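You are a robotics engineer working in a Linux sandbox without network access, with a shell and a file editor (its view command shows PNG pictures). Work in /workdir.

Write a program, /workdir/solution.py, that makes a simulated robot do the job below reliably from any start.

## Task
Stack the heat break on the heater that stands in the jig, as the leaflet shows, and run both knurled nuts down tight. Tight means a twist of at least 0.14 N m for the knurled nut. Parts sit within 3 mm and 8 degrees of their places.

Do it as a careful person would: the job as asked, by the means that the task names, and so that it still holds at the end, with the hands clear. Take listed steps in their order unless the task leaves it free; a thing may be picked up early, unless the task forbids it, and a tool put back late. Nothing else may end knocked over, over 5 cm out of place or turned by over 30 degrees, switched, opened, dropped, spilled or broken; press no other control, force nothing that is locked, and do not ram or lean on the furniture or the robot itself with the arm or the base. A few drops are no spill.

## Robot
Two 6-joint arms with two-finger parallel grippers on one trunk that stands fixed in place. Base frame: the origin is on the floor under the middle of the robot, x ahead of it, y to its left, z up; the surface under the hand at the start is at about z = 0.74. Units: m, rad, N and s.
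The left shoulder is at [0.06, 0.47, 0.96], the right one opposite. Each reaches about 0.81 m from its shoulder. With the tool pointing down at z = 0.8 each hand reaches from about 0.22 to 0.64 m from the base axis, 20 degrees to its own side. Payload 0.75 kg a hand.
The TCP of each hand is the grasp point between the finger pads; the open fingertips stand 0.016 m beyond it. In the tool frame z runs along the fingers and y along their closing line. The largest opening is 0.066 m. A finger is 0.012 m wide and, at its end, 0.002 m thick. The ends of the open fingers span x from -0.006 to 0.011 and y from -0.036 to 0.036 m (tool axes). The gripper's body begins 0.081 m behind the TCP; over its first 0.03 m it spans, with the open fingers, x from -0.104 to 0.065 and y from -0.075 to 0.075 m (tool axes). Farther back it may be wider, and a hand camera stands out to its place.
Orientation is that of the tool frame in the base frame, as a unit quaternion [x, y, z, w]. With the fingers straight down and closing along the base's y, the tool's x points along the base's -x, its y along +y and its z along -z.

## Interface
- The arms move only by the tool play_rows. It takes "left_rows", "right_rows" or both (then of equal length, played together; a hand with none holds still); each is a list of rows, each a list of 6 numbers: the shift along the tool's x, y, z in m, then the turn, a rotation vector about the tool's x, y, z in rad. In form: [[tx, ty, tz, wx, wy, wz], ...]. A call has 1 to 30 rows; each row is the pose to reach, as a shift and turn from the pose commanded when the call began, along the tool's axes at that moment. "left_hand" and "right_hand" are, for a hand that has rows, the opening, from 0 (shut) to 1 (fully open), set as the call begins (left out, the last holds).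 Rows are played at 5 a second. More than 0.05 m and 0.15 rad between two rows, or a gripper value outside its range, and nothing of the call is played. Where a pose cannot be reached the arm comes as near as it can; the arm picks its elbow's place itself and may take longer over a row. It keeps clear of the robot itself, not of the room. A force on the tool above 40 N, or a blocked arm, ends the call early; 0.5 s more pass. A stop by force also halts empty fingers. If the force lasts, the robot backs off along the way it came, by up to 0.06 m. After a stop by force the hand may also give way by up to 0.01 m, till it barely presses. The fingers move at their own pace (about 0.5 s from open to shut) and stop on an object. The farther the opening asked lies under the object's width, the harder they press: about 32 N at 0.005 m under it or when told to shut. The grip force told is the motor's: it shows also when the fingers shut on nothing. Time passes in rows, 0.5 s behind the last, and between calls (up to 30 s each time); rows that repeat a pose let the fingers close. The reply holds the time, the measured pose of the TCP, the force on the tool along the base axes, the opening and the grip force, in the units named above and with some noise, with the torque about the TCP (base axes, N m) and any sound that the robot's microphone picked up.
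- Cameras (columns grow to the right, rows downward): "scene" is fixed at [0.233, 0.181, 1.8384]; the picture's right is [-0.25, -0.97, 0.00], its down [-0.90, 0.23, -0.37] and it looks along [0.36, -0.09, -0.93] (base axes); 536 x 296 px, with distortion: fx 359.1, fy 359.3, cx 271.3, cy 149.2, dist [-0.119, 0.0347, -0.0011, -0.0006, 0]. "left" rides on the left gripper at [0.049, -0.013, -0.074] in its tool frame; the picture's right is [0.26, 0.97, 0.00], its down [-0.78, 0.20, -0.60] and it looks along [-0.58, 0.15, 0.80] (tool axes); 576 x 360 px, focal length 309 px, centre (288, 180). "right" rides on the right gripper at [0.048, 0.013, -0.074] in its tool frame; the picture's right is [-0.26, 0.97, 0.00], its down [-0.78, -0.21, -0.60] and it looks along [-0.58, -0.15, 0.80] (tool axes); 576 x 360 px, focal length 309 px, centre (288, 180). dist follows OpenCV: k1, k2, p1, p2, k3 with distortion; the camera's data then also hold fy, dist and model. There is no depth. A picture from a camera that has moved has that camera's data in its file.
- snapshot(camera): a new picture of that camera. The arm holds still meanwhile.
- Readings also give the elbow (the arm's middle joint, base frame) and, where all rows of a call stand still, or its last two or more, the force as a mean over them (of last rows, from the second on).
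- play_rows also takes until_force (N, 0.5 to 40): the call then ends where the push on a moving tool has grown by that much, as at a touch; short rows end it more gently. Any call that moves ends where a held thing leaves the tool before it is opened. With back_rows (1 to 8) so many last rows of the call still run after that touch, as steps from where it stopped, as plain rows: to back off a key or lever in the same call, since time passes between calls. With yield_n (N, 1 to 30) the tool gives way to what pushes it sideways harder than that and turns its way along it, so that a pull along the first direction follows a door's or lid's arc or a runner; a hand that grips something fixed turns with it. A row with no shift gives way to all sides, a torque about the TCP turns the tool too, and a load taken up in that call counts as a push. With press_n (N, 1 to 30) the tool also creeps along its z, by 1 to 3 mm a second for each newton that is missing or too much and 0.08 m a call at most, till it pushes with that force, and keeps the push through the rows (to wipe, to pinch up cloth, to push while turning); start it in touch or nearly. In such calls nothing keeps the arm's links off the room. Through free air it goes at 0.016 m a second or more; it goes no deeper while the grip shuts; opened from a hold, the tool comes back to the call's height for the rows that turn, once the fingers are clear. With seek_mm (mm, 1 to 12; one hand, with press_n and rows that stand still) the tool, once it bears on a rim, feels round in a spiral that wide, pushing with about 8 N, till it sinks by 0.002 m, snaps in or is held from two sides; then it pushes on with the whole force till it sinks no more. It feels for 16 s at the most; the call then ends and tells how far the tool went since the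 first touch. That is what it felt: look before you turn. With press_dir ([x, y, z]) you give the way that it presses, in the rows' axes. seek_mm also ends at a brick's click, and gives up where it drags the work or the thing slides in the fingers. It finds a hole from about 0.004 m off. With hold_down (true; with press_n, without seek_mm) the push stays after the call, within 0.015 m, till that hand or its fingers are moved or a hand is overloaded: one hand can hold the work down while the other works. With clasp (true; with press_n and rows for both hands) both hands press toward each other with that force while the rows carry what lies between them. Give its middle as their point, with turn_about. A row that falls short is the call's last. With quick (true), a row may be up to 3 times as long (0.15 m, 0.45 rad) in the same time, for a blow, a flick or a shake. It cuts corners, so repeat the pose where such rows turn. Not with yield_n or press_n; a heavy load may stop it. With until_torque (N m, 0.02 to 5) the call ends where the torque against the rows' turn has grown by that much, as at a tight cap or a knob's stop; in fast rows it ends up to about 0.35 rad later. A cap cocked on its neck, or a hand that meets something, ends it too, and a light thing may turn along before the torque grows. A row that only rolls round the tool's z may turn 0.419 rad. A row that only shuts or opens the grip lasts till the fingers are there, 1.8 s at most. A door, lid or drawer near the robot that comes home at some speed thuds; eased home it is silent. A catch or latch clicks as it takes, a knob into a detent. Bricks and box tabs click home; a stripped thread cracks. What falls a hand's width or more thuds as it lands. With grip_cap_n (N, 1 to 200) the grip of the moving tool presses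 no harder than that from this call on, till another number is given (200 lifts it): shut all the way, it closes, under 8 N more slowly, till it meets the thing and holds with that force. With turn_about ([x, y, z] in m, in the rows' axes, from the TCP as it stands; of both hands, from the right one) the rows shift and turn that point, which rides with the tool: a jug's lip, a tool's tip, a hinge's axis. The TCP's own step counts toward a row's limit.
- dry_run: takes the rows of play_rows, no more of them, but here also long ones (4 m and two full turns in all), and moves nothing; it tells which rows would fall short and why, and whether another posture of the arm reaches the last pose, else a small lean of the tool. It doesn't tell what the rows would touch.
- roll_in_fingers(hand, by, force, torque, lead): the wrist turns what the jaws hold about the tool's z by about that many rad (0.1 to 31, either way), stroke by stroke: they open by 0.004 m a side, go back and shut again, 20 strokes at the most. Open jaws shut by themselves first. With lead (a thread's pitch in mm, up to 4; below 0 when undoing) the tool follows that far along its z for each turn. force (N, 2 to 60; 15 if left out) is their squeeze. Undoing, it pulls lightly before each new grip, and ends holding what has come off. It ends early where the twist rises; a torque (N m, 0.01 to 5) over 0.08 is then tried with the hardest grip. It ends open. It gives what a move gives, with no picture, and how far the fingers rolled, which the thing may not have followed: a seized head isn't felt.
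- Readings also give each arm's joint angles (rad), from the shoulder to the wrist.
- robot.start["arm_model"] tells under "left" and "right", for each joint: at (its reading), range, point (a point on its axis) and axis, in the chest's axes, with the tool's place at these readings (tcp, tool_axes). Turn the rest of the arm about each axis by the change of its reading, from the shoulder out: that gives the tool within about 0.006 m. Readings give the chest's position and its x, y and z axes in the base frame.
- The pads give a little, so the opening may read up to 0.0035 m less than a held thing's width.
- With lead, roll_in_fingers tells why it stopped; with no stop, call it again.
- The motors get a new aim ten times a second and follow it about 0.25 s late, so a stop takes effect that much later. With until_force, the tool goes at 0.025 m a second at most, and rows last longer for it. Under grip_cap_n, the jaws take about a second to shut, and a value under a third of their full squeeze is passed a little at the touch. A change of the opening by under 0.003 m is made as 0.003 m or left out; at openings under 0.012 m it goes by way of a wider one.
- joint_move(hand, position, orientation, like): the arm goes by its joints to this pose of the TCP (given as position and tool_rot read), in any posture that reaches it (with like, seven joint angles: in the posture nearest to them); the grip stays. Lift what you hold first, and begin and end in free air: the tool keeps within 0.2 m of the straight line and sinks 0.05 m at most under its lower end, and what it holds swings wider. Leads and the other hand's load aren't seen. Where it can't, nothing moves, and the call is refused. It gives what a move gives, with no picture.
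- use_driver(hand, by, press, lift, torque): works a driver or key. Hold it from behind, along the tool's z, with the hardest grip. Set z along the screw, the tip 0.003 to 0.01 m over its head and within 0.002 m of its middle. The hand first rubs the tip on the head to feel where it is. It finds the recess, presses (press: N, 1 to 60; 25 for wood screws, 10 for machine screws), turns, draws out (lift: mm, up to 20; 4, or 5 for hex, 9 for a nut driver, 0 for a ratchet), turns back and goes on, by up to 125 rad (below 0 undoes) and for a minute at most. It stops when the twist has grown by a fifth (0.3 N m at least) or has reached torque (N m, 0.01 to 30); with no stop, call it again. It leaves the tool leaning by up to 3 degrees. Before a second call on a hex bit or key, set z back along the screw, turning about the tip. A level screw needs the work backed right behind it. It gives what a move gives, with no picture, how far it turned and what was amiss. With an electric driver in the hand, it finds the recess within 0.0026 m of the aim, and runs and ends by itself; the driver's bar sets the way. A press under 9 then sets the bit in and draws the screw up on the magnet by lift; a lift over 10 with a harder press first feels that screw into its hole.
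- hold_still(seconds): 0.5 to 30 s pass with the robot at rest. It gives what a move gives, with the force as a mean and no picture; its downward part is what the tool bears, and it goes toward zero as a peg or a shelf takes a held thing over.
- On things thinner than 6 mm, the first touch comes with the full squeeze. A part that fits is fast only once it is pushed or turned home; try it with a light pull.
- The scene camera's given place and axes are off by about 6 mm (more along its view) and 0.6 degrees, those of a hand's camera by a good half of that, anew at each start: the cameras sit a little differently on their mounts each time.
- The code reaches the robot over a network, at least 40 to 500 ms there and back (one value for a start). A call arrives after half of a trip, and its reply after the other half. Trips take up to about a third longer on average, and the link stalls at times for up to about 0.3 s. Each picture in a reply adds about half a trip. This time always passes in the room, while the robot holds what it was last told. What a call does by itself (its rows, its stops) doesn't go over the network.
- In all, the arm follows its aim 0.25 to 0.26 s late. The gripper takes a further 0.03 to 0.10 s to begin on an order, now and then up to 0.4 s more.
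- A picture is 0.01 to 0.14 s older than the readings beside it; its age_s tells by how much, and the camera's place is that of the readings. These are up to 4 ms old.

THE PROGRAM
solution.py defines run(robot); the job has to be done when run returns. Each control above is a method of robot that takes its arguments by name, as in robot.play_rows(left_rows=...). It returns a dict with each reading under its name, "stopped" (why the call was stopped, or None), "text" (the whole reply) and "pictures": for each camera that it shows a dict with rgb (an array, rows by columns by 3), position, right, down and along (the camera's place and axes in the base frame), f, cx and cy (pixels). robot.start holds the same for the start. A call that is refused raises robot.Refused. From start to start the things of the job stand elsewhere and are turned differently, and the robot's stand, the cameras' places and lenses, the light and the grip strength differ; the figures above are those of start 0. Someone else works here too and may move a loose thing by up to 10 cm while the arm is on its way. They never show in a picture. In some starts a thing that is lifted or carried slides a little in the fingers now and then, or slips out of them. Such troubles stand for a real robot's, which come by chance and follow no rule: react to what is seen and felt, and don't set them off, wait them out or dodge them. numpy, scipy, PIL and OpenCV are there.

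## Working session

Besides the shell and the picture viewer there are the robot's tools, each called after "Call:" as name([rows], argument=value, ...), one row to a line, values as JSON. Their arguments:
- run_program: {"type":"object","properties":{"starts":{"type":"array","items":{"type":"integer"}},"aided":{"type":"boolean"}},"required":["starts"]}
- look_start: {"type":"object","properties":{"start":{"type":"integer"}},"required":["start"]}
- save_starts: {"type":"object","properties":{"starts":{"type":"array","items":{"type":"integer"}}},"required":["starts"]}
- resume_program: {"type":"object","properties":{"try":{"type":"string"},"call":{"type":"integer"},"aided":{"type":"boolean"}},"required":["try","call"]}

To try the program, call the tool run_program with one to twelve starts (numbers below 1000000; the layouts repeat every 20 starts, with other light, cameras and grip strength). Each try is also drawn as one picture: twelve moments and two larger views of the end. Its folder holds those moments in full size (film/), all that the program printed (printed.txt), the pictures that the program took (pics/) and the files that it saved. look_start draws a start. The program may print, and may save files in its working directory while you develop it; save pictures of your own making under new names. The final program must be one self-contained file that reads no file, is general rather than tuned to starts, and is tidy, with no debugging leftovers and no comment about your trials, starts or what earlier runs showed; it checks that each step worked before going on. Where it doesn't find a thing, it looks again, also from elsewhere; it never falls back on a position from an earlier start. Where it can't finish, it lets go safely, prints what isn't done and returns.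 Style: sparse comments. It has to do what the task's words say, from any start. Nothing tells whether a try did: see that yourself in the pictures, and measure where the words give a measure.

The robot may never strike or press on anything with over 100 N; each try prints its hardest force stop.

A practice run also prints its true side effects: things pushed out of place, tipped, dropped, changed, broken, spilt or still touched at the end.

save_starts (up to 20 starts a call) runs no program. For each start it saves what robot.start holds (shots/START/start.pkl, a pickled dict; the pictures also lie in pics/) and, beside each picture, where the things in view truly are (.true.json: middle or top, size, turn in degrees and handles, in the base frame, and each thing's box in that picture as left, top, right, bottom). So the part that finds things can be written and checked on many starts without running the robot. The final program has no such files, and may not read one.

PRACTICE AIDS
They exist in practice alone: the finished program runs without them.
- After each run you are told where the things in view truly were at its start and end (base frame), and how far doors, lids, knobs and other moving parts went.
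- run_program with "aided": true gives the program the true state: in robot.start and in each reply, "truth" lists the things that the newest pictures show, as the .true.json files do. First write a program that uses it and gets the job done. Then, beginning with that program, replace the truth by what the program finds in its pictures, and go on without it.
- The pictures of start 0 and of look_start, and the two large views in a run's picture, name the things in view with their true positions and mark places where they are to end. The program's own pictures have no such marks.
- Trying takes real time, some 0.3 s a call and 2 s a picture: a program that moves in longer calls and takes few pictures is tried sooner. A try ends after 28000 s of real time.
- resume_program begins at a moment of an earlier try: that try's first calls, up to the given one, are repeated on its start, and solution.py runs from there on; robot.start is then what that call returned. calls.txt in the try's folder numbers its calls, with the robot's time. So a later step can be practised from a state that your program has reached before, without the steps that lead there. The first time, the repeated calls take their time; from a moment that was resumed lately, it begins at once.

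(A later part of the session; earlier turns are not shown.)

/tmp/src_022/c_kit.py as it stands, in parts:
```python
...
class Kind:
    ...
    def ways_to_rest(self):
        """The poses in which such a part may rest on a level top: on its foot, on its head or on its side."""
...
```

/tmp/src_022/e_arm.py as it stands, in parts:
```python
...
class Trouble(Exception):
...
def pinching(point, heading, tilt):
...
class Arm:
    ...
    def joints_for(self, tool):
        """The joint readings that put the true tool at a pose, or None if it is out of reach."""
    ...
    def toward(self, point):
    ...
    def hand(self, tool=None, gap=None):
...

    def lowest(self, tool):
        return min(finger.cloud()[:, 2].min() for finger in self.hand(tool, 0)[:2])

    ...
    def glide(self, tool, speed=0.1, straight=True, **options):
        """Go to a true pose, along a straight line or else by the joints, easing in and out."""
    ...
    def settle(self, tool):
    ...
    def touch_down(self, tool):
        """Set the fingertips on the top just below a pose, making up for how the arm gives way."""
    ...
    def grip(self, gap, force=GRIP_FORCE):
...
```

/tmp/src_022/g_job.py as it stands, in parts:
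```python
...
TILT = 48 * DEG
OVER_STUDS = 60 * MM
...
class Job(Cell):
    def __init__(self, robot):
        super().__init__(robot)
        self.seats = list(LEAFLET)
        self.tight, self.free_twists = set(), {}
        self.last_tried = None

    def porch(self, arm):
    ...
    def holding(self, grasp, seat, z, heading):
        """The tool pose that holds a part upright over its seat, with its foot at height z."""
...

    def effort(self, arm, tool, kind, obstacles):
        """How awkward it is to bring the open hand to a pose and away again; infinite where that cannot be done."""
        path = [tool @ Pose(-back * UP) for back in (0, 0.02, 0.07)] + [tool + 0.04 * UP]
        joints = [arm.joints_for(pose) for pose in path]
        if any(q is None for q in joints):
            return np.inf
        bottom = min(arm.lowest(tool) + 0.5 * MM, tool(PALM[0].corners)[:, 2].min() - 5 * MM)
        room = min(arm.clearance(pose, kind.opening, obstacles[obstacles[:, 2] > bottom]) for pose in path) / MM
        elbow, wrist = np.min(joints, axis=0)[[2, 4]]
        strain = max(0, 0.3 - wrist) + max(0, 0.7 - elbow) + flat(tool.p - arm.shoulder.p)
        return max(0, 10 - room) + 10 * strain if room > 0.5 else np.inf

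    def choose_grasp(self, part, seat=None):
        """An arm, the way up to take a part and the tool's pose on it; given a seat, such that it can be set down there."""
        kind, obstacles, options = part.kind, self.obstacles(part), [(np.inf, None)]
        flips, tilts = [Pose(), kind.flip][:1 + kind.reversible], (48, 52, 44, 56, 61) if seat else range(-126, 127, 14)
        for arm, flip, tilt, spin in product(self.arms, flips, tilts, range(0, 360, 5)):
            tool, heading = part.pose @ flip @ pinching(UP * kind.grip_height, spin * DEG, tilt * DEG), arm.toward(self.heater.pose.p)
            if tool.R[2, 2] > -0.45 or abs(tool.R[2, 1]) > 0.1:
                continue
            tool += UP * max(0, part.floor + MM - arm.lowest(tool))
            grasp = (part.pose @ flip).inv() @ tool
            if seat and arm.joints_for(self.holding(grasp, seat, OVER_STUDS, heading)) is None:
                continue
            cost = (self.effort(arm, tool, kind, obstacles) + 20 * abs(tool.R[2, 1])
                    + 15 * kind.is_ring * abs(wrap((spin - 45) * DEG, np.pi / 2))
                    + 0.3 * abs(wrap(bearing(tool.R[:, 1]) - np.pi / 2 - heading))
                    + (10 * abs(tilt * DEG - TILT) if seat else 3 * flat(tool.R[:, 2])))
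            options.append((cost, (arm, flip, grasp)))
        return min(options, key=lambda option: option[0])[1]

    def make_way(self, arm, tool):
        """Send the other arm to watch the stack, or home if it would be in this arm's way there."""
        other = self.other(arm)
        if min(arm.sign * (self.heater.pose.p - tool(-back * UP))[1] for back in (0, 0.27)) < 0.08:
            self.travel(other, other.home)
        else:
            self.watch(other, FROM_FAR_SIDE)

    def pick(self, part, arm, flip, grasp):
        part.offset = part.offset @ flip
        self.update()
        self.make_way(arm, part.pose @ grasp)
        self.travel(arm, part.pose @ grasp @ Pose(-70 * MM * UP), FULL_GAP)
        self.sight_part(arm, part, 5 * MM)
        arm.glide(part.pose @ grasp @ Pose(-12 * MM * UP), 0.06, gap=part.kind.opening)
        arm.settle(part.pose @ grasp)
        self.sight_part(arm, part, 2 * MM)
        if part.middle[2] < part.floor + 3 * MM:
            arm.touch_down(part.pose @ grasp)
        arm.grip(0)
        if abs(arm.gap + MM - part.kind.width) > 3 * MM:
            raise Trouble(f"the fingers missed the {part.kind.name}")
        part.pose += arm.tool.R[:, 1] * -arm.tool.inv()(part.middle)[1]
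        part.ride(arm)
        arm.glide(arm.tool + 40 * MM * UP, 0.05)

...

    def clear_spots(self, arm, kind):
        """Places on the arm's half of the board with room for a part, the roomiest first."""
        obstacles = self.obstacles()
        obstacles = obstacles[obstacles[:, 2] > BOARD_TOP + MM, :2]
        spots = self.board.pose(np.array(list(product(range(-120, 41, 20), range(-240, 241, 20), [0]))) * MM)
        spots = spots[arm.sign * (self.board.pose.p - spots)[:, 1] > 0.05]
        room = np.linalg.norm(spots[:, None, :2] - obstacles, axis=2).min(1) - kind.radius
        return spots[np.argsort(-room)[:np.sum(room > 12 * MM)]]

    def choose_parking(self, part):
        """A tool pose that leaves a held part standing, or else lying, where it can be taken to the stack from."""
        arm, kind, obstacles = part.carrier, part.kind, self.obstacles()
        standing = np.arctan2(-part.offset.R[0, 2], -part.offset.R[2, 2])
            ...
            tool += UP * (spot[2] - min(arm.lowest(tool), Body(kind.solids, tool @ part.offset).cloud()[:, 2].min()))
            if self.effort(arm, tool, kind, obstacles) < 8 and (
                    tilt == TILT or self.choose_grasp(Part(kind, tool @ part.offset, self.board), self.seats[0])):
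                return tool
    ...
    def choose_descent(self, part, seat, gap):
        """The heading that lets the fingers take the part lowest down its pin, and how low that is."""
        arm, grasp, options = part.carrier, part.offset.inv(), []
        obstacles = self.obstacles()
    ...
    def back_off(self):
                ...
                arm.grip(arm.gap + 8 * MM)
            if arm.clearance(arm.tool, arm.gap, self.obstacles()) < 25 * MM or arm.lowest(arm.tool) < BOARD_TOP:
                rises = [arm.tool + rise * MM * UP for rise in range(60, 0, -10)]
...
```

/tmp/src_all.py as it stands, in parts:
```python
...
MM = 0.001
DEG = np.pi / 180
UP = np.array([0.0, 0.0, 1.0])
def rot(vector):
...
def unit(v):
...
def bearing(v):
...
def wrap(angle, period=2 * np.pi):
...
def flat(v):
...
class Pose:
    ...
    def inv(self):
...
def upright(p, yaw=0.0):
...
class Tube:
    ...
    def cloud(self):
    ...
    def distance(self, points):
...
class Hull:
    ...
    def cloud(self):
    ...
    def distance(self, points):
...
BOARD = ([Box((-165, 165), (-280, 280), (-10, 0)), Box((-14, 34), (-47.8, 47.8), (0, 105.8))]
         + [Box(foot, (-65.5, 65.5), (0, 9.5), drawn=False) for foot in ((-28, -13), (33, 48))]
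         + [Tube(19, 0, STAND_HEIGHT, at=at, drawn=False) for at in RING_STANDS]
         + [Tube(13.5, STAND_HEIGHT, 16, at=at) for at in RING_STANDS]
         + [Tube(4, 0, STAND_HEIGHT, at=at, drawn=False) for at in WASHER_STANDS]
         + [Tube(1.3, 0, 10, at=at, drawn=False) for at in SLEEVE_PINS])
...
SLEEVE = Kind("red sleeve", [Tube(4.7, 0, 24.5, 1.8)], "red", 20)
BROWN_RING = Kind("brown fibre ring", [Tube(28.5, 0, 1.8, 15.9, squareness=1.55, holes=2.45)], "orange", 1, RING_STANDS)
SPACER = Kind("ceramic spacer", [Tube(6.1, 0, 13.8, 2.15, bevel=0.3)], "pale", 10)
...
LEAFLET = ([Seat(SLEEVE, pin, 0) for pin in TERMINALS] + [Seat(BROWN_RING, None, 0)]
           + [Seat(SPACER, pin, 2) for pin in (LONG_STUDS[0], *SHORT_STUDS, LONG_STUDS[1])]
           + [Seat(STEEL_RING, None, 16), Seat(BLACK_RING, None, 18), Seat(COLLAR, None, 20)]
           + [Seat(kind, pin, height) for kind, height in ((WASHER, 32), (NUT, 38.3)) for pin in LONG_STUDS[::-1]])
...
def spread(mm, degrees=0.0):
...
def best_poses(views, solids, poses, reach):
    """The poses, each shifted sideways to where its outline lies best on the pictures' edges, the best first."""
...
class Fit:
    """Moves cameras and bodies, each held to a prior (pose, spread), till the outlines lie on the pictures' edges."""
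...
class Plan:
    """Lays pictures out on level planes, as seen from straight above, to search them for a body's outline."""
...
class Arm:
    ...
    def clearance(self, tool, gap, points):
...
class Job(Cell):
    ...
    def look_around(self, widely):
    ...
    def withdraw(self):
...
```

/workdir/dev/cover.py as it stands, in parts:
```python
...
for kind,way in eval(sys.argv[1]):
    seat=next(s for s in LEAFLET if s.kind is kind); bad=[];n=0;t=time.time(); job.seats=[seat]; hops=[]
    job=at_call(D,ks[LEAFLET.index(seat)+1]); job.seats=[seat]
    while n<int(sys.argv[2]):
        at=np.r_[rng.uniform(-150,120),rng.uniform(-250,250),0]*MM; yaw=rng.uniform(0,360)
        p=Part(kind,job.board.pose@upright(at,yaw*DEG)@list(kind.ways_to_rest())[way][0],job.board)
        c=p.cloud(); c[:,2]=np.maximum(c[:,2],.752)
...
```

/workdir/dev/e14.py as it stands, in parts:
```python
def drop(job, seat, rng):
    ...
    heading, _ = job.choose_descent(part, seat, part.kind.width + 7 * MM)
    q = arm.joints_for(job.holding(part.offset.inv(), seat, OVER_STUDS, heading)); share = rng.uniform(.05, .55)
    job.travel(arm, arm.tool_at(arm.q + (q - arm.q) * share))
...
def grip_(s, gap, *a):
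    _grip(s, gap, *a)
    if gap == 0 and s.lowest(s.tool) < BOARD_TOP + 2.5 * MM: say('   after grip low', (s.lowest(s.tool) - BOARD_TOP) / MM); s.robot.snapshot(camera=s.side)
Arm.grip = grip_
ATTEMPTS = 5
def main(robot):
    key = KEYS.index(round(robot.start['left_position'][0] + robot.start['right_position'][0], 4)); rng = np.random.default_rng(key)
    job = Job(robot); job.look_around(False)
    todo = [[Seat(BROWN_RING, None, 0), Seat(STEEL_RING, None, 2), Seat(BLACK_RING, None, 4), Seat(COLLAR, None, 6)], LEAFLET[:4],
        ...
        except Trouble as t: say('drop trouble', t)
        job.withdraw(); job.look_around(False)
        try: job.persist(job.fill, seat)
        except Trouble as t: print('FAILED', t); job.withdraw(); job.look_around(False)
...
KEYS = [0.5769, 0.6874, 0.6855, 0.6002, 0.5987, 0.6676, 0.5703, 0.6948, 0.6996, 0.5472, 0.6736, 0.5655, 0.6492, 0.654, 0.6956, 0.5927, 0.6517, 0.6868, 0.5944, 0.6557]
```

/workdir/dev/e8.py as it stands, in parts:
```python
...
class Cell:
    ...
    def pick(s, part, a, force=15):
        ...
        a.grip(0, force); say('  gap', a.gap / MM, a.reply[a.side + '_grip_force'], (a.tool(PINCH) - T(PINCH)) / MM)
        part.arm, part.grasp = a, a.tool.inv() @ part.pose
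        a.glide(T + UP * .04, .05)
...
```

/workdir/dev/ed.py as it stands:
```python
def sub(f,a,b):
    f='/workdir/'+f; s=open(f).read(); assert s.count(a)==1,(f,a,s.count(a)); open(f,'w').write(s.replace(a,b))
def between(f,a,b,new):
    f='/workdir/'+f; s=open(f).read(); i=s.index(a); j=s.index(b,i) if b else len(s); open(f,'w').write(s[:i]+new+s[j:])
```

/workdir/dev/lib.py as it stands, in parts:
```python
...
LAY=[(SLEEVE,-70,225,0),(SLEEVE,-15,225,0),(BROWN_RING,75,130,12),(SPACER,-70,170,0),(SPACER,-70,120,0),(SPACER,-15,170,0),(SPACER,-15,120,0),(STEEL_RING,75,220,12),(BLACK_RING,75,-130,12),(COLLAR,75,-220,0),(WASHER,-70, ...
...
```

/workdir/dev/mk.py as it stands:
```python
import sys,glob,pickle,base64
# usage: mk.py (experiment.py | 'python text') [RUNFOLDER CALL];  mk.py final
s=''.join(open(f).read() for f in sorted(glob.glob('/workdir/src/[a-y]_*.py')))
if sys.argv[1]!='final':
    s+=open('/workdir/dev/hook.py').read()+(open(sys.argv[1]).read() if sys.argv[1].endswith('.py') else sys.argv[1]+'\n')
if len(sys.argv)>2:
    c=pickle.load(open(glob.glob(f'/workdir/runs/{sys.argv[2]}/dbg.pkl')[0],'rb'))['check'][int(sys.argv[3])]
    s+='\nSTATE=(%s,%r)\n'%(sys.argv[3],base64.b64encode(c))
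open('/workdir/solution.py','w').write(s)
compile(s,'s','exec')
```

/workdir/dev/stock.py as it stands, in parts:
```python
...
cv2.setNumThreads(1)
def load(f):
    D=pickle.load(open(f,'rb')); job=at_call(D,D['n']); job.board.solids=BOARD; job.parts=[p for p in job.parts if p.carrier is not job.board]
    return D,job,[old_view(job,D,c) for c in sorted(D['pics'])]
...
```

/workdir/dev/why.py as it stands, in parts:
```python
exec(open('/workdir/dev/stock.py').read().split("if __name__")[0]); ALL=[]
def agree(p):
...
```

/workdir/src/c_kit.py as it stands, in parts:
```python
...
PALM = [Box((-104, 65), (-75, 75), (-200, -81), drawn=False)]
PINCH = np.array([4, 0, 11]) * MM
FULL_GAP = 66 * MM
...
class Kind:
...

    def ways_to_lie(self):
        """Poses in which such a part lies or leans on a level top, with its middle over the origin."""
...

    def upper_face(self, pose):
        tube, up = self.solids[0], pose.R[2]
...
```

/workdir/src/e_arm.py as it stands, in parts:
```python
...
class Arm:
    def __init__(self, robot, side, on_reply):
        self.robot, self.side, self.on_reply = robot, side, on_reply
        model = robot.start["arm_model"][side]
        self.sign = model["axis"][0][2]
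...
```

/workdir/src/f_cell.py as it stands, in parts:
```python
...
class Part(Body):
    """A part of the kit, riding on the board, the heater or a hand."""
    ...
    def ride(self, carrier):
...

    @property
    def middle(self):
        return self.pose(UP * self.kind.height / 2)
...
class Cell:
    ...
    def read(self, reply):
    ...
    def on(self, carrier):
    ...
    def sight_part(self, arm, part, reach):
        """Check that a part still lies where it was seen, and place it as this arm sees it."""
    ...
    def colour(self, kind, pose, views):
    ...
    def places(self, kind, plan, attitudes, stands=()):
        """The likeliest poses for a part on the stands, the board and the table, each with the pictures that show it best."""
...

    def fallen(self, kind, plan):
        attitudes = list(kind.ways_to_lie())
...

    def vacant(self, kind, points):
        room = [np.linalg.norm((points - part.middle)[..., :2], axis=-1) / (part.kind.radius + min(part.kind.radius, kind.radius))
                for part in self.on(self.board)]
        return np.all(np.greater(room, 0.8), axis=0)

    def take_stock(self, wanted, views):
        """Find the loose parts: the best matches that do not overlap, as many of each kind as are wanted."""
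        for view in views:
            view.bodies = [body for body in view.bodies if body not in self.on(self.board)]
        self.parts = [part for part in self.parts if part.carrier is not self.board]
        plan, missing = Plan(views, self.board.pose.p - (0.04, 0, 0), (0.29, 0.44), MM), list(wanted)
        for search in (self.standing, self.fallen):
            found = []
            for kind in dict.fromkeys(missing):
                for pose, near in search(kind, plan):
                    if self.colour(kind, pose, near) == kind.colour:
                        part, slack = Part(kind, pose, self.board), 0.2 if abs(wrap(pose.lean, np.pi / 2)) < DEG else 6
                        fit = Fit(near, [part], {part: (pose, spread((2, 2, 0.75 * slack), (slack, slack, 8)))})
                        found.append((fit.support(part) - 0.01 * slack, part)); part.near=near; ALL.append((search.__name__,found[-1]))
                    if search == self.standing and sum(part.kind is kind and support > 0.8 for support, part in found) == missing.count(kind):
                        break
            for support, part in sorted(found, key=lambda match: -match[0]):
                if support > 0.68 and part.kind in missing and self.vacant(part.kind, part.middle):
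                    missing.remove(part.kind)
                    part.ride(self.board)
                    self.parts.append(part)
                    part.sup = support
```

```bash
cd /workdir && python3 - <<'E'
import sys,re; sys.path.insert(0,'dev')
from ed import *
between('src/c_kit.py','    def ways_to_lie','    def upper_face','''    def tipped(self, leans):
        """Poses in which such a part touches a level top, with its middle over the origin."""
        for lean in leans:
            middle = self.radius * np.sin(lean * DEG) + self.height / 2 * abs(np.cos(lean * DEG))
            for heading in range(0, 1 if lean == 180 else 180 if lean == 90 and self.reversible else 360, 15):
                yield upright(UP * middle, heading * DEG) @ Pose(R=rot([0, lean * DEG, 0])) @ Pose(-UP * self.height / 2)

''')
between('src/f_cell.py','    def fallen','    def vacant','''    def fallen(self, kind, plan, leans):
        attitudes = list(kind.tipped(lean for lean in leans if lean <= 90 or not kind.reversible))
        for match, floor, views in self.places(kind, plan, kind.spins + attitudes):
            poses = [attitude + np.r_[match(UP * kind.height / 2)[:2], floor] for attitude in attitudes]
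            for pose in best_poses(views, kind.solids, poses, (kind.radius + kind.height) / 2)[:2 if kind.is_ring else 5]:
                yield best_poses(views, kind.solids, [pose @ spin for spin in kind.spins], 3 * MM)[0], views

    def lying(self, kind, plan):
        return self.fallen(kind, plan, (90, 180)) if kind.can_lie else ()

    def leaning(self, kind, plan):
        return self.fallen(kind, plan, (25, 45, 70, 110, 135, 155) if kind.can_lie else (10, 20, 30))

''')
sub('src/f_cell.py','(self.standing, self.fallen)','(self.standing, self.lying, self.leaning)')
sub('src/f_cell.py','(0.04, 0, 0), (0.29, 0.44)','(0.09, 0, 0), (0.24, 0.44)')
sub('dev/stock.py','def load','ALL=[]\ndef load')
E
time python3 dev/stock.py '*' v | cut -c5-
```

```text
start0_0078 8 39 ok brown [55. 72. 7.] e[ 0.7 -0.2 0.7] t14/14 0.91
start0_0489 8 96 ok brown [55. 72. 7.] e[ 0.4 -0.2 0.8] t14/14 0.90 | ok steel [ 68. 167. 9.] e[0.3 0.1 0.9] t18/17 0.88 | MISS black fibre ring [ 70. -116. 13.] t25
start0_0553 18 110 ok brown [55. 72. 7.] e[-0. -0. 1.2] t14/14 0.88 | ok steel [ 68. 167. 9.] e[-0.4 0.3 1.4] t18/17 0.88 | MISS black fibre ring [ 70. -116. 13.] t25
start1_0082 8 9 ok red [-8. 74. 4.] e[0.2 0.5 0.8] t90/90 0.89
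start1_0138 8 10 ok red [-8. 74. 4.] e[-0. 0.5 0.9] t90/90 0.91
start1_0202 18 13 ok red [-8. 74. 4.] e[-0.1 0.4 0.9] t90/90 0.90
start1_0343 8 10 ok red [-8. 74. 4.] e[-0.1 0.6 0.9] t90/90 0.88 | ok brown [83. 78. 1.] e[ 0.4 -0.1 0.3] t180/0 0.98
start1_0412 8 13 ok red [-8. 74. 4.] e[-0.1 0.6 0.9] t90/90 0.93 | ok ceramic [-70. 31. 6.] e[ 0.3 -0.6 0.1] t90/90 0.81
start2_0085 8 5 ok ceramic [ 34. 146. 7.] e[ 0.4 -0.2 0. ] t180/0 0.96
start2_0145 8 11 ok ceramic [-37. 188. 6.] e[-0.5 0.2 0.1] t90/90 0.86 | ok ceramic [ 34. 146. 7.] e[ 0.1 -0.3 -0. ] t180/0 0.96
start2_0184 8 10 ok ceramic [-120. 119. 6.] e[0. 0.2 0.2] t90/90 0.87 | ok ceramic [ 34. 146. 7.] e[ 0.4 -0.2 0. ] t180/0 0.93
start2_0248 8 5 ok ceramic [32. 79. 7.] e[ 0.4 -0. -0. ] t0/0 0.94 | ok ceramic [ 34. 146. 7.] e[ 0.3 0. -0.1] t180/0 0.96
start2_0314 8 5 ok ceramic [14. 97. 7.] e[-0.1 -0.5 0. ] t180/0 0.93
start3_0082 8 6 ok washer [-67. -98. 1.] e[ 0.1 -0.8 -0.1] t0/0 0.98
start3_0176 18 8 ok washer [-72. -92. 1.] e[-1.1 -0.5 0.3] t180/0 0.90
start3_0247 8 6 ok washer [ 0. -67. 1.] e[-0.3 -0.9 -0. ] t180/0 0.99
start3_0311 18 9 ok washer [ 0. -67. 1.] e[-0.7 -0.9 -0. ] t180/0 0.92
start3_0453 8 15 ok washer [ 0. -67. 1.] e[-0.3 -0.6 -0.1] t180/0 0.98 | BAD knurled [-36. -33. 11.] e[ 0.8 -0. -1. ] t135/90 0.70
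start3_0584 18 59 ok washer [ 0. -67. 1.] e[-0.7 -1.2 -0. ] t180/0 0.91 | BAD knurled [-36. -33. 11.] e[ 1.3 -0.7 -3.2] t135/35 0.79
start4_0075 8 7 ok brown [88. 75. 1.] e[ 0.1 -0.7 0.4] t180/0 0.99
start4_0349 8 69 ok steel [ 55. 134. 12.] e[0.4 0.3 0.7] t23/23 0.94 | ok black [ 72. -77. 6.] e[-0.9 -0.6 0.9] t169/11 0.83
start4_0413 18 95 ok steel [ 55. 134. 12.] e[-0.2 0.3 1.1] t23/23 0.94 | ok black [ 72. -77. 6.] e[-0.9 -0.4 0.8] t169/11 0.82
start5_0076 8 9 ok red [11. 76. 4.] e[0.4 0.4 0.9] t90/90 0.88
start5_0130 8 9 ok red [11. 76. 4.] e[0.3 0.6 0.9] t90/90 0.87
start5_0194 18 14 ok red [11. 76. 4.] e[0.1 0.3 0.9] t90/90 0.88
start5_0335 8 13 ok red [11. 76. 4.] e[0.3 0.4 0.9] t90/90 0.89 | ok brown [80. 76. 1.] e[0.5 0.9 0.4] t180/0 0.96
start5_0425 18 25 ok red [11. 76. 4.] e[0.1 0.3 0.9] t90/90 0.89 | ok brown [80. 76. 1.] e[0.6 0.7 0.5] t180/0 0.97
start5_0605 8 19 ok red [11. 76. 4.] e[-0.2 0.4 0.9] t90/90 0.91 | ok brown [80. 76. 1.] e[0.2 0.8 0.4] t180/0 0.96 | ok ceramic [-110. -7. 6.] e[-0.4 -0.9 0. ] t90/90 0.82
start6_0083 8 14 ok ceramic [ 32. 105. 6.] e[ 0.1 -0.1 0.1] t90/90 0.86
start6_0143 8 16 ok ceramic [-48. 179. 6.] e[ 0.6 -0.1 0.2] t90/90 0.85 | ok ceramic [ 32. 105. 6.] e[ 0.3 -0.1 0.1] t90/90 0.85
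start6_0209 8 15 ok ceramic [ 43. 157. 6.] e[1. 0.2 0.1] t90/90 0.89 | ok ceramic [ 32. 105. 6.] e[0.2 0.1 0.1] t90/90 0.85
start6_0280 18 25 ok ceramic [ 43. 157. 6.] e[0.4 0.4 0.3] t90/90 0.87 | ok ceramic [ 32. 105. 6.] e[-0.5 0.5 0.2] t90/90 0.92
start7_0083 8 8 ok washer [-54. -68. 1.] e[ 0.2 -0.3 0.1] t0/0 0.98
start7_0120 8 8 ok washer [-47. -93. 1.] e[0.7 0.4 0.1] t0/0 0.98
start7_0193 8 9 ok washer [-36. -31. 1.] e[-0. 0.5 0.1] t0/0 0.97
start7_0258 8 9 BAD knurled [-78. -16. 6.] e[-0. 1. 0.3] t180/0 0.74
start7_0295 8 22 ok knurled [-121. -240. 9.] e[-0.9 -0.7 1. ] t90/90 0.79
start7_0347 8 22 ok knurled [-121. -240. 9.] e[-0.9 -0.5 1.1] t90/90 0.74
start7_0411 18 33 ok knurled [-121. -240. 9.] e[-0.6 -0.6 1. ] t90/90 0.79
start7_0483 18 82 MISS knurled nut [ 188. -117. -4.] t0
real	8m32.493s
user	15m52.975s
sys	0m8.169s
```

```bash
cd /workdir && python3 - <<'E'
import sys,re; sys.path.insert(0,'dev')
from ed import *
sub('src/f_cell.py','kind.spins + attitudes):','kind.spins + attitudes * kind.can_lie):')
sub('src/f_cell.py','[:2 if kind.is_ring else 5]','[:3 if kind.is_ring else 5]')
between('src/f_cell.py','    def vacant',None,'''    def vacant(self, kind, points):
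        return np.all([np.linalg.norm((points - part.middle)[..., :2], axis=-1)
                       > 0.8 * (part.kind.radius + min(part.kind.radius, kind.radius)) for part in self.on(self.board)], axis=0)

    def fitted(self, kind, guesses, count):
        """Parts fitted from guessed poses, with their support, till so many have been made out clearly."""
        clear = []
        for pose, views in guesses:
            if self.colour(kind, pose, views) == kind.colour:
                part, slack = Part(kind, pose, self.board), 0.2 if abs(wrap(pose.lean, np.pi / 2)) < DEG else 6
                support = Fit(views, [part], {part: (pose, spread((2, 2, 0.75 * slack), (slack, slack, 8)))}).support(part)
                yield support, part
                if support > 0.87 and all(flat(part.middle - middle) > kind.radius for middle in clear):
                    clear.append(part.middle)
                if len(clear) == count:
                    return

    def take_stock(self, wanted, views):
        """Find the loose parts: the best matches that do not overlap, as many of each kind as are wanted."""
        for view in views:
            view.bodies = [body for body in view.bodies if body not in self.on(self.board)]
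        self.parts = [part for part in self.parts if part.carrier is not self.board]
        plan, missing, found = Plan(views, self.board.pose.p - (0.09, 0, 0), (0.24, 0.44), MM), list(wanted), []
        for search, enough in ((self.standing, 0.85), (self.lying, 0.68), (self.leaning, 0.75)):
            for kind in dict.fromkeys(missing):
                found += self.fitted(kind, search(kind, plan), missing.count(kind))
            for support, part in sorted(found, key=lambda match: -match[0]):
                if support > enough and part.kind in missing and self.vacant(part.kind, part.middle):
                    missing.remove(part.kind)
                    part.ride(self.board)
                    self.parts.append(part)
''')
sub('dev/stock.py','ALL=[]\n','''_fitted=Cell.fitted
def fitted_(*a):
    for s,p in _fitted(*a): p.sup=s; yield s,p
Cell.fitted=fitted_
''')
sub('src/e_arm.py','''    def lowest(self, tool):
        return min(finger.cloud()[:, 2].min() for finger in self.hand(tool, 0)[:2])''','''    def lowest(self, tool=None, gap=None):
        return min(finger.cloud()[:, 2].min() for finger in self.hand(tool, gap)[:2])''')
sub('src/g_job.py','min(arm.lowest(tool) + 0.5','min(arm.lowest(tool, kind.opening) + 0.5')
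sub('src/g_job.py','arm.lowest(arm.tool)','arm.lowest()')
between('src/g_job.py','    def choose_grasp','    def make_way','''    def grasps(self, part, tilts, skews):
        """Ways up to take a part, each with a tool pose that pinches it, its tilt and how far it is askew."""
        flips, middle = [Pose(), part.kind.flip][:1 + part.kind.reversible], Pose(part.middle)
        for flip, tilt, spin, skew in product(flips, tilts, np.arange(0, 360, 5) * DEG, skews):
            square = part.pose @ flip @ pinching(UP * part.kind.grip_height, spin, tilt)
            if square.R[2, 2] < -0.45 and abs(square.R[2, 1]) < (0.05 if part.kind.can_lie else 0.45):
                yield flip, upright(middle.p, skew) @ middle.inv() @ square, tilt, abs(skew) + abs(square.R[2, 1])

    def choose_grasp(self, part, seat=None):
        """An arm, the way up to take a part and the tool's pose on it; given a seat, such that it can be set down there."""
        kind, obstacles, options = part.kind, self.obstacles(part), [(np.inf, None)]
        tilts = np.array((48, 52, 44, 56, 61) if seat else range(-126, 127, 7)) * DEG
        skews = np.array((0, -15, 15, -30, 30) if abs(part.pose.R[2, 2]) < 0.75 and not seat else [0]) * DEG
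        for arm, (flip, tool, tilt, askew) in product(self.arms, self.grasps(part, tilts, skews)):
            tool += UP * max(0, part.floor + MM - arm.lowest(tool, kind.opening))
            grasp, heading = (part.pose @ flip).inv() @ tool, arm.toward(self.heater.pose.p)
            if seat and arm.joints_for(self.holding(grasp, seat, OVER_STUDS, heading)) is None:
                continue
            cost = (self.effort(arm, tool, kind, obstacles) + 10 * askew
                    + 15 * kind.is_ring * abs(wrap(bearing(grasp.R[:, 1]) - np.pi / 4, np.pi / 2))
                    + 0.3 * abs(wrap(bearing(tool.R[:, 1]) - np.pi / 2 - heading))
                    + (10 * abs(tilt - TILT) if seat else 3 * flat(tool.R[:, 2])))
            if all(np.linalg.norm((tool - failed) / spread(8, 12)) > 1 for failed in self.failed_grasps):
                options.append((cost, (arm, flip, grasp)))
        return min(options, key=lambda option: option[0])[1]

''')
between('src/g_job.py','        arm.settle(part.pose @ grasp)','    def clear_spots','''        self.failed_grasps.append(part.pose @ grasp)
        arm.settle(part.pose @ grasp)
        self.sight_part(arm, part, 2 * MM)
        if part.middle[2] < part.floor + 3 * MM:
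            arm.touch_down(part.pose @ grasp)
        arm.grip(0)
        if abs(arm.gap + MM - part.kind.width) > 3 * MM:
            raise Trouble(f"the fingers missed the {part.kind.name}")
        self.failed_grasps.clear()
        part.square_up(arm.tool)
        part.ride(arm)
        arm.glide(arm.tool + 40 * MM * UP, 0.05)

    def fetch(self, part, seat):
        direct = self.choose_grasp(part, seat)
        way = direct or self.choose_grasp(part)
        if not way:
            self.failed_grasps.clear()
            raise Trouble(f"the {part.kind.name} lies where no hand can take it")
        surely_upright = part.kind.reversible or part.pose.lean < 10 * DEG
        self.pick(part, *way)
        if not (direct and surely_upright):
            raise Trouble(f"the {part.kind.name} has to be set down and taken anew")

''')
sub('src/g_job.py','        self.last_tried = None\n','        self.last_tried, self.failed_grasps = None, []\n')
sub('src/f_cell.py','''    @property
    def middle''','''    def square_up(self, tool):
        """Follow the closing fingers, which centre the part and turn it parallel to their pads."""
        across, axis = tool.R[:, 1], self.pose.R[:, 2]
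        middle = self.middle - across * (across @ (self.middle - tool.p))
        turn = rot(unit(np.cross(across, axis)) * np.arcsin(across @ axis))
        self.pose = Pose(middle, turn @ self.pose.R) @ Pose(-UP * self.kind.height / 2)

    @property
    def middle''')
sub('dev/cover.py','list(kind.ways_to_rest())[way][0]','next(kind.tipped([way]))@kind.spins[rng.integers(len(kind.spins))]')
sub('dev/cover.py','job.seats=[seat]\n','job.seats=[seat]; job.failed_grasps=[]; job.board.solids=BOARD\n')
sub('dev/cover.py','rng.uniform(-150,120),rng.uniform(-250,250)','rng.uniform(-90,90),rng.uniform(-150,150)')
E
cat > dev/gr.py <<'E'
exec(open('/workdir/dev/stock.py').read().split("if __name__")[0])
def two(f):
    D,job,V=load(f'/tmp/cases/022_start{f}.pkl'); KINDS=list(dict.fromkeys(s.kind for s in LEAFLET)); Fit.__init__=_fit; job.failed_grasps=[]; out=[]
    job.take_stock([k for k in KINDS for x in D['T'] if k.name.split()[0] in x['name'] and k.name.split()[-1] in x['name']],V)
    for p in job.on(job.board):
        c=job.board.pose.inv()(p.middle)
        if any(kk is p.kind and flat(np.array(at)*MM-c)<.003 for kk,*at in LAY): continue
        seat=next(s for s in LEAFLET if s.kind is p.kind); t=time.time(); d=job.choose_grasp(p,seat); w=d or job.choose_grasp(p); s=f'{f} {p.kind.name} {(c/MM).round()} lean {p.pose.lean/DEG:.0f} {p.sup:.2f} '
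        if w: T=p.pose@w[1]@w[2]; s+=f"{'direct' if d else 'park'} {w[0].side} tilt {180-T.lean/DEG:.0f} head {bearing(T.R[:,2])/DEG:.0f} roll {T.R[2,1]:.2f} skew {w[2].R[2,1]:.2f} effort {job.effort(w[0],T,p.kind,job.obstacles(p)):.1f}"
        out.append(s+f' {time.time()-t:.0f}s')
    return '\n'.join(out)
for r in mp.Pool(2).imap(two,sys.argv[1:]): print(r,flush=True)
E
python3 dev/gr.py 0_0489 4_0349 1_0343 5_0335 3_0453 6_0209 7_0258
```

```text
0_0489 brown fibre ring [55. 72.  8.] lean 14 0.96 direct left tilt 50 head -78 roll -0.23 skew 0.00 effort 15.5 1s
0_0489 steel backing ring [ 68. 167.  10.] lean 17 0.94 direct left tilt 46 head 10 roll -0.28 skew -0.00 effort 11.5 1s
0_0489 black fibre ring [  70. -116.   14.] lean 25 0.92 direct right tilt 36 head 46 roll -0.27 skew 0.00 effort 8.7 1s
4_0349 steel backing ring [ 55. 134.  13.] lean 23 1.00 direct left tilt 42 head -93 roll 0.38 skew 0.00 effort 7.9 1s
4_0349 black fibre ring [ 71. -78.   7.] lean 11 0.89 direct right tilt 44 head 69 roll 0.18 skew 0.00 effort 11.1 1s
1_0343 brown fibre ring [83. 78.  1.] lean 0 0.99  5s
1_0343 red sleeve [-8. 75.  5.] lean 90 0.88 direct left tilt 38 head -51 roll -0.00 skew -0.00 effort 14.8 0s
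5_0335 brown fibre ring [80. 77.  1.] lean 0 0.96 direct left tilt 48 head -54 roll -0.00 skew 0.00 effort 16.2 1s
5_0335 red sleeve [11. 76.  5.] lean 90 0.87  2s
3_0453 washer [ -0. -68.   1.] lean 0 0.98 direct right tilt 48 head 97 roll 0.00 skew -0.00 effort 15.6 1s
3_0453 knurled nut [-35. -33.  10.] lean 90 0.70 park right tilt 27 head -3 roll -0.00 skew 0.50 effort 11.6 1s
6_0209 ceramic spacer [ 44. 157.   6.] lean 90 0.89 direct left tilt 34 head -27 roll 0.00 skew 0.00 effort 13.6 0s
6_0209 ceramic spacer [ 32. 105.   6.] lean 90 0.85  2s
7_0258 knurled nut [-77. -16.   6.] lean 180 0.86 park right tilt 54 head 33 roll 0.00 skew -0.00 effort 5.8 2s
```

```bash
cd /workdir && cat > dev/gr2.py <<'E'
exec(open('/workdir/dev/stock.py').read().split("if __name__")[0])
print(pickle.load(open('/workdir/shots/0/start.pkl','rb'))['arm_model']['left']['range'])
for f,at,kind in (('6_0209',(32,105,8),SPACER),('5_0130',(11,76,8),SLEEVE),('1_0343',(83,78,8),BROWN_RING)):
    D,job,V=load(f'/tmp/cases/022_start{f}.pkl'); arm=job.arms[0]; c=job.board.pose(np.array(at)*MM)
    job.parts=[p for p in job.parts if flat(p.middle-c)>.01]; ob=job.obstacles(); print(f,'headings -130..10 step 10')
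    for tilt in (10,20,27,34,41,48,55):
        s=''
        for h in range(-130,11,10):
            tool=pinching(c,h*DEG,tilt*DEG); path=[tool @ Pose(-back * UP) for back in (0, 0.02, 0.07)] + [tool + 0.04 * UP]; J=[arm.joints_for(p) is None for p in path]
            if any(J): s+='   r%d'%J.index(True); continue
            d=[b.distance(ob[ob[:,2]>.7515])/MM for b in arm.hand(tool,kind.opening)]; s+=' %3d%s'%(min(d),'ffp'[np.argmin(d)])
        print(tilt,s)
E
python3 dev/gr2.py
```

```text
[[-3.05433, 3.05433], [-1.81514, 1.22173], [0.0, 0.0], [0.03491, 3.10669], [-3.05433, 3.05433], [-1.8326, 2.19911], [-3.05433, 3.05433]]
6_0209 headings -130..10 step 10
10    r0   r0   r0   r0   r0   r0   r0   r0   r0   r0   r0   r0   r0   r0   r0
20    r0   r0   r0   r0   r0   0p -10p -12p -15p -16p  -9p  -5p -10p -15p -18p
27    r0   r0   r0   r0   3f   4f   1p  -3p  -6p  -9p  -9p  -5p -10p -15p -19p
34    r0   r0   r0   r0   3f   3f   5f   8p   1p  -3p  -4p  -4p  -8p -14p -19p
41    r0   r0   r0   r0   1f   1f   4f   8f   8p   3p   0p  -1p  -4p -11p -17p
48    r0   r0   r0   r0   0f   0f   4f   8f  10f   r0   r0   2p   0p  -7p -14p
55    r0   r0   r0   r0  -3p  -3p   0p   8f   6p   1p   6p   8p   2p  -1p -10p
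5_0130 headings -130..10 step 10
10    r0   r0   r0   r0   r0   r0   r0   r0   r0   r0   r0   r0   r0   r0   r0
20    r0   r0   r0   r0   r0 -21p -26p -30p -32p -35p -35p -34p -32p -30p   r0
27    r0   r0   r0   r0  -3p  -7p -12p -17p -23p -27p -29p -30p -30p -30p -34p
34    r0   r0   r0   r0   6f   4p   0p  -4p -10p -17p -21p -26p -27p -30p -34p
41    r0   r0   r0   r0   7f   7f   7f   6f   1p  -4p -10p -16p -21p -27p -32p
48    r0   r0   r0   r0   6f   7f   8f   6f   4f   r0   1f  -6p -12p -19p -24p
55    r0   r0   r0   r0   4f   1p   8f   6f   3f   r0   0f   0f  -3p  -9p -15p
1_0343 headings -130..10 step 10
10    r0   r0   r0   r0   r0   r0   r0   r0   r0   r0   r0   r0   r0   r0   r0
20    r0   r0   r0   r0   r0   r0   r0   r0   r0   r0   r0   r0   r0   r0   r0
27    r0   r0   r0   r0   r0   r0   r0   r0   r0   r0   r0   r0   r0   r0   r0
34    r0   r0   r0   r0   r0   r0   r0   r0   r0 -10f -14f   r0   r0   r0   r0
41    r0   r0   r0   r0   r0   r0   r0  -3p  -2p  -5f -11f -19p -29p   r0   r0
48    r0   r0   r0   r0   r0   r0   r0  -2f  -1p  -5f -10f -19p -29p   r0   r0
55    r0   r0   r0   r0   r0   r0   r0  -2f  -3p  -3f   r0 -16p -29p   r0   r0
```

```bash
cd /workdir && grep -n "opening\|\.width" src/*.py | cut -c1-170
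```

```text
src/c_kit.py:41:        self.width = 2 * (self.radius - solids[0].squareness)
src/c_kit.py:42:        self.opening = min(self.width + 14 * MM, FULL_GAP)
src/f_cell.py:44:            if part.carrier in self.arms and part.carrier.gap < 0.65 * part.kind.width:
src/g_job.py:122:        bottom = min(arm.lowest(tool, kind.opening) + 0.5 * MM, tool(PALM[0].corners)[:, 2].min() - 5 * MM)
src/g_job.py:123:        room = min(arm.clearance(pose, kind.opening, obstacles[obstacles[:, 2] > bottom]) for pose in path) / MM
src/g_job.py:142:            tool += UP * max(0, part.floor + MM - arm.lowest(tool, kind.opening))
src/g_job.py:168:        arm.glide(part.pose @ grasp @ Pose(-12 * MM * UP), 0.06, gap=part.kind.opening)
src/g_job.py:175:        if abs(arm.gap + MM - part.kind.width) > 3 * MM:
src/g_job.py:223:        arm.grip(part.kind.opening)
src/g_job.py:236:                    arm.clearance(self.holding(grasp, seat, low - MM, heading), opening, obstacles) > 1.5 * MM
src/g_job.py:237:                    for opening in (gap, part.kind.width)):
src/g_job.py:281:        arm, gap = part.carrier, part.kind.width + 7 * MM
src/g_job.py:351:        arm.follow(path[:1] + path[:len(path) - readings + 1], False, gap=NUT.width - 8 * MM, grip_cap_n=force, quick=True)
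```

```bash
cd /workdir && python3 - <<'E'
import sys,re; sys.path.insert(0,'dev')
from ed import *
sub('src/c_kit.py','        self.opening = min(self.width + 14 * MM, FULL_GAP)\n','')
sub('src/c_kit.py','''    def tipped(''','''    def span(self, grasp):
        """The part's size between the fingers, given the tool's pose on it."""
        return self.height if abs(grasp.R[2, 1]) > 0.7 else self.width

    def opening(self, grasp):
        return min(self.span(grasp) + 14 * MM, FULL_GAP)

    def tipped(''')
sub('src/f_cell.py','0.65 * part.kind.width','0.65 * part.kind.span(part.grasp)')
sub('src/f_cell.py','''    @property
    def middle''','''    @property
    def grasp(self):
        return self.offset.inv()

    @property
    def middle''')
sub('src/f_cell.py','np.arcsin(across @ axis))','wrap(np.arcsin(0.9999 * across @ axis), np.pi / 2))')
sub('src/f_cell.py','turn it parallel to their pads','turn it square to their pads')
f='src/g_job.py'
s=open(f).read().replace('part.offset.inv()','part.grasp'); open(f,'w').write(s)
between(f,'    def effort','    def make_way','''    def effort(self, arm, tool, opening, obstacles, least_room=0.5 * MM):
        """How awkward it is to bring the open hand to a pose and away again; infinite where that cannot be done."""
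        path = [tool @ Pose(-back * UP) for back in (0, 0.02, 0.07)] + [tool + 0.04 * UP]
        joints = [arm.joints_for(pose) for pose in path]
        if any(q is None for q in joints):
            return np.inf
        bottom = min(arm.lowest(tool, opening) + 0.5 * MM, tool(PALM[0].corners)[:, 2].min() - 5 * MM)
        room = min(arm.clearance(pose, opening, obstacles[obstacles[:, 2] > bottom]) for pose in path)
        elbow, wrist = np.min(joints, axis=0)[[2, 4]]
        strain = max(0, 0.3 - wrist) + max(0, 0.7 - elbow) + flat(tool.p - arm.shoulder.p)
        return max(0, 10 - room / MM) + 10 * strain if room > least_room else np.inf

    def grasps(self, part, tilts, skews):
        """Ways up to take a part, each with a tool pose that pinches it, its tilt and how far it is askew."""
        kind, middle = part.kind, Pose(part.middle)
        for flip, tilt, spin, skew in product([Pose(), kind.flip][:1 + kind.reversible], tilts, range(0, 360, 5), skews):
            tool = part.pose @ flip @ pinching(UP * (kind.height / 2 if skew else kind.grip_height), spin * DEG, tilt)
            if tool.R[2, 2] < -0.45 and abs(tool.R[2, 1]) < (0.05 if kind.can_lie else 0.45):
                yield flip, upright(middle.p, skew) @ middle.inv() @ tool, tilt, abs(wrap(skew, np.pi / 2)) + abs(tool.R[2, 1])

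    def choose_grasp(self, part, seat=None):
        """An arm, the way up to take a part and the tool's pose on it; given a seat, such that it can be set down there."""
        kind, obstacles, options = part.kind, self.obstacles(part), [(np.inf, None)]
        tilts = np.array((48, 52, 44, 56, 61) if seat else range(-126, 127, 7)) * DEG
        skews = np.array((0, -15, 15, -30, 30, 80, 90, 100) if abs(part.pose.R[2, 2]) < 0.75 and not seat else [0]) * DEG
        for arm, (flip, tool, tilt, askew) in product(self.arms, self.grasps(part, tilts, skews)):
            back, heading = (part.pose @ flip).inv(), arm.toward(self.heater.pose.p)
            opening = kind.opening(back @ tool)
            tool += UP * max(0, part.floor + MM - arm.lowest(tool, opening))
            grasp = back @ tool
            if (any(np.linalg.norm((tool - failed) / spread(8, 12)) < 1 for failed in self.failed_grasps)
                    or seat and arm.joints_for(self.holding(grasp, seat, OVER_STUDS, heading)) is None):
                continue
            cost = (self.effort(arm, tool, opening, obstacles, 0.5 * MM if seat else -2 * MM) + 10 * askew
                    + 15 * kind.is_ring * abs(wrap(bearing(grasp.R[:, 1]) - np.pi / 4, np.pi / 2))
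                    + 0.3 * abs(wrap(bearing(tool.R[:, 1]) - np.pi / 2 - heading))
                    + (10 * abs(tilt - TILT) if seat else 3 * flat(tool.R[:, 2])))
            options.append((cost, (arm, flip, grasp)))
        return min(options, key=lambda option: option[0])[1]

''')
sub(f,'gap=part.kind.opening)','gap=part.kind.opening(grasp))')
sub(f,'MM - part.kind.width) > 3','MM - part.kind.span(grasp)) > 3')
sub(f,'arm.grip(part.kind.opening)','arm.grip(part.kind.opening(part.grasp))')
sub(f,'self.effort(arm, tool, kind, obstacles) < 8','self.effort(arm, tool, kind.opening(part.grasp), obstacles) < 8')
sub(f,'arm, grasp, options = part.carrier, part.grasp, []','arm, grasp, options = part.carrier, part.grasp, []')
sub('dev/gr.py','job.effort(w[0],T,p.kind,job.obstacles(p)):.1f}"','job.effort(w[0],T,p.kind.opening(w[2]),job.obstacles(p),-1):.1f}"\n        if w: p.pose=p.pose@w[1]; p.square_up(T); p.carrier=w[0]; p.offset=T.inv()@p.pose; w[0].gap=p.kind.span(p.grasp); job.seats=[seat]; K=job.choose_parking(p); s+=f" sq {p.grasp.R[2,1]:.2f} park {(job.board.pose.inv()(K(PINCH))/MM).round()} tilt {180-K.lean/DEG:.0f} lean {(K@p.offset).lean/DEG:.0f}"; p.carrier=job.board')
E
python3 dev/gr.py 0_0489 1_0343 5_0335 3_0453 6_0209 7_0258
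```

```text
0_0489 brown fibre ring [55. 72.  8.] lean 14 0.96 direct left tilt 50 head -78 roll -0.23 skew 0.00 effort 15.5 sq -0.00 park [-120.   60.    9.] tilt 44 lean 0 4s
0_0489 steel backing ring [ 68. 167.  10.] lean 17 0.94 direct left tilt 46 head 10 roll -0.28 skew -0.00 effort 11.5 sq 0.00 park [-120.   60.    8.] tilt 48 lean 0 4s
0_0489 black fibre ring [  70. -116.   14.] lean 25 0.92 direct right tilt 36 head 46 roll -0.27 skew 0.00 effort 8.7 sq -0.00 park [-120.  -60.    7.] tilt 52 lean 0 4s
1_0343 brown fibre ring [83. 78.  1.] lean 0 0.99 park left tilt 54 head -68 roll -0.00 skew 0.00 effort 18.8 sq 0.00 park [-120.   60.    7.] tilt 54 lean 180 7s
1_0343 red sleeve [-8. 75.  5.] lean 90 0.88 direct left tilt 38 head -51 roll -0.00 skew -0.00 effort 14.8 sq 0.00 park [-120.   60.   20.] tilt 52 lean 0 2s
5_0335 brown fibre ring [80. 77.  1.] lean 0 0.96 direct left tilt 48 head -54 roll -0.00 skew 0.00 effort 16.2 sq 0.00 park [-120.   60.    7.] tilt 48 lean 0 3s
5_0335 red sleeve [11. 76.  5.] lean 90 0.87 park left tilt 22 head -85 roll 0.00 skew 1.00 effort 13.2 sq 1.00 park [-120.   60.    7.] tilt 22 lean 89 4s
3_0453 washer [ -0. -68.   1.] lean 0 0.98 direct right tilt 48 head 97 roll 0.00 skew -0.00 effort 15.6 sq -0.00 park [-120. -240.    8.] tilt 48 lean 0 4s
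3_0453 knurled nut [-35. -33.  10.] lean 90 0.70 park right tilt 20 head 27 roll -0.00 skew 0.00 effort 16.3 sq -0.00 park [-120. -240.   10.] tilt 20 lean 90 2s
6_0209 ceramic spacer [ 44. 157.   6.] lean 90 0.89 direct left tilt 34 head -27 roll 0.00 skew 0.00 effort 13.6 sq -0.00 park [-120.  120.   10.] tilt 56 lean 0 2s
6_0209 ceramic spacer [ 32. 105.   6.] lean 90 0.85 park left tilt 34 head -58 roll -0.00 skew 1.00 effort 17.0 sq 1.00 park [-120.  120.    7.] tilt 34 lean 91 2s
7_0258 knurled nut [-77. -16.   6.] lean 180 0.86 park right tilt 54 head 33 roll 0.00 skew -0.00 effort 5.8 sq -0.00 park [-120. -240.   10.] tilt 36 lean 90 3s
```

```bash
cd /workdir && python3 - <<'E'
import sys,re; sys.path.insert(0,'dev')
from ed import *
f='dev/e14.py'
sub(f,'rng.uniform(.05, .55)','max(0, rng.uniform(-.1, .7))')
sub(f,'ATTEMPTS = 5\n','whole = main\n')
sub(f,"    key = KEYS.index(round(robot.start['left_position'][0] + robot.start['right_position'][0], 4)); rng = np.random.default_rng(key)\n",
"""    key = round(robot.start['left_position'][0] + robot.start['right_position'][0], 4)
    if key not in KEYS[8:16]: return whole(robot)
    key = KEYS.index(key); rng = np.random.default_rng(key); globals()['ATTEMPTS'] = 6
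""")
sub(f,"job.withdraw(); job.look_around(False)\n        job.seats","job.withdraw(); job.look_around(False); [setattr(s, 'z', s.z - 2 * MM) for s in todo if seat.kind.is_ring]\n        job.seats")
s=open(f).read().replace('s.lowest(s.tool)','s.lowest()'); open(f,'w').write(s)
E
python3 dev/kinsim.py 0 0 | grep -v "sight_\|find_on\|choose_desc" | tail -32 | cut -c1-100; python3 dev/mk.py dev/e14.py
```

```text
STEP 144 fill 7 steel backing ring t 450.60 real 26
  144 choose_grasp left tilt 48.00 head -45.00
  149 travel left 151
STEP 157 fill 8 black fibre ring t 483.20 real 28
  157 choose_grasp right tilt 48.00 head 45.00
  157 travel left 159
  159 travel right 161
  165 travel right 167
  173 travel right 175
STEP 175 fill 9 black collar t 536.60 real 31
  175 choose_grasp right tilt 48.00 head 45.00
  180 travel right 182
  188 travel right 190
STEP 190 fill 10 washer t 572.40 real 34
  190 choose_grasp right tilt 48.00 head 55.00
  195 travel right 197
  203 travel right 205
STEP 205 fill 11 washer t 608.20 real 37
  205 choose_grasp right tilt 48.00 head 55.00
  210 travel right 212
  217 travel right 219
STEP 219 fill 12 knurled nut t 642.40 real 39
  219 choose_grasp right tilt 48.00 head 45.00
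  224 travel right 226
  231 travel right 233
STEP 233 fill 13 knurled nut t 677.80 real 42
  233 choose_grasp right tilt 48.00 head 50.00
  238 travel right 240
STEP 246 tighten 14 knurled nut t 709.20 real 45
  247 travel left 250
STEP 288 tighten 14 knurled nut t 819.60 real 46
STEP 328 tighten 14 knurled nut t 920.80 real 46
```

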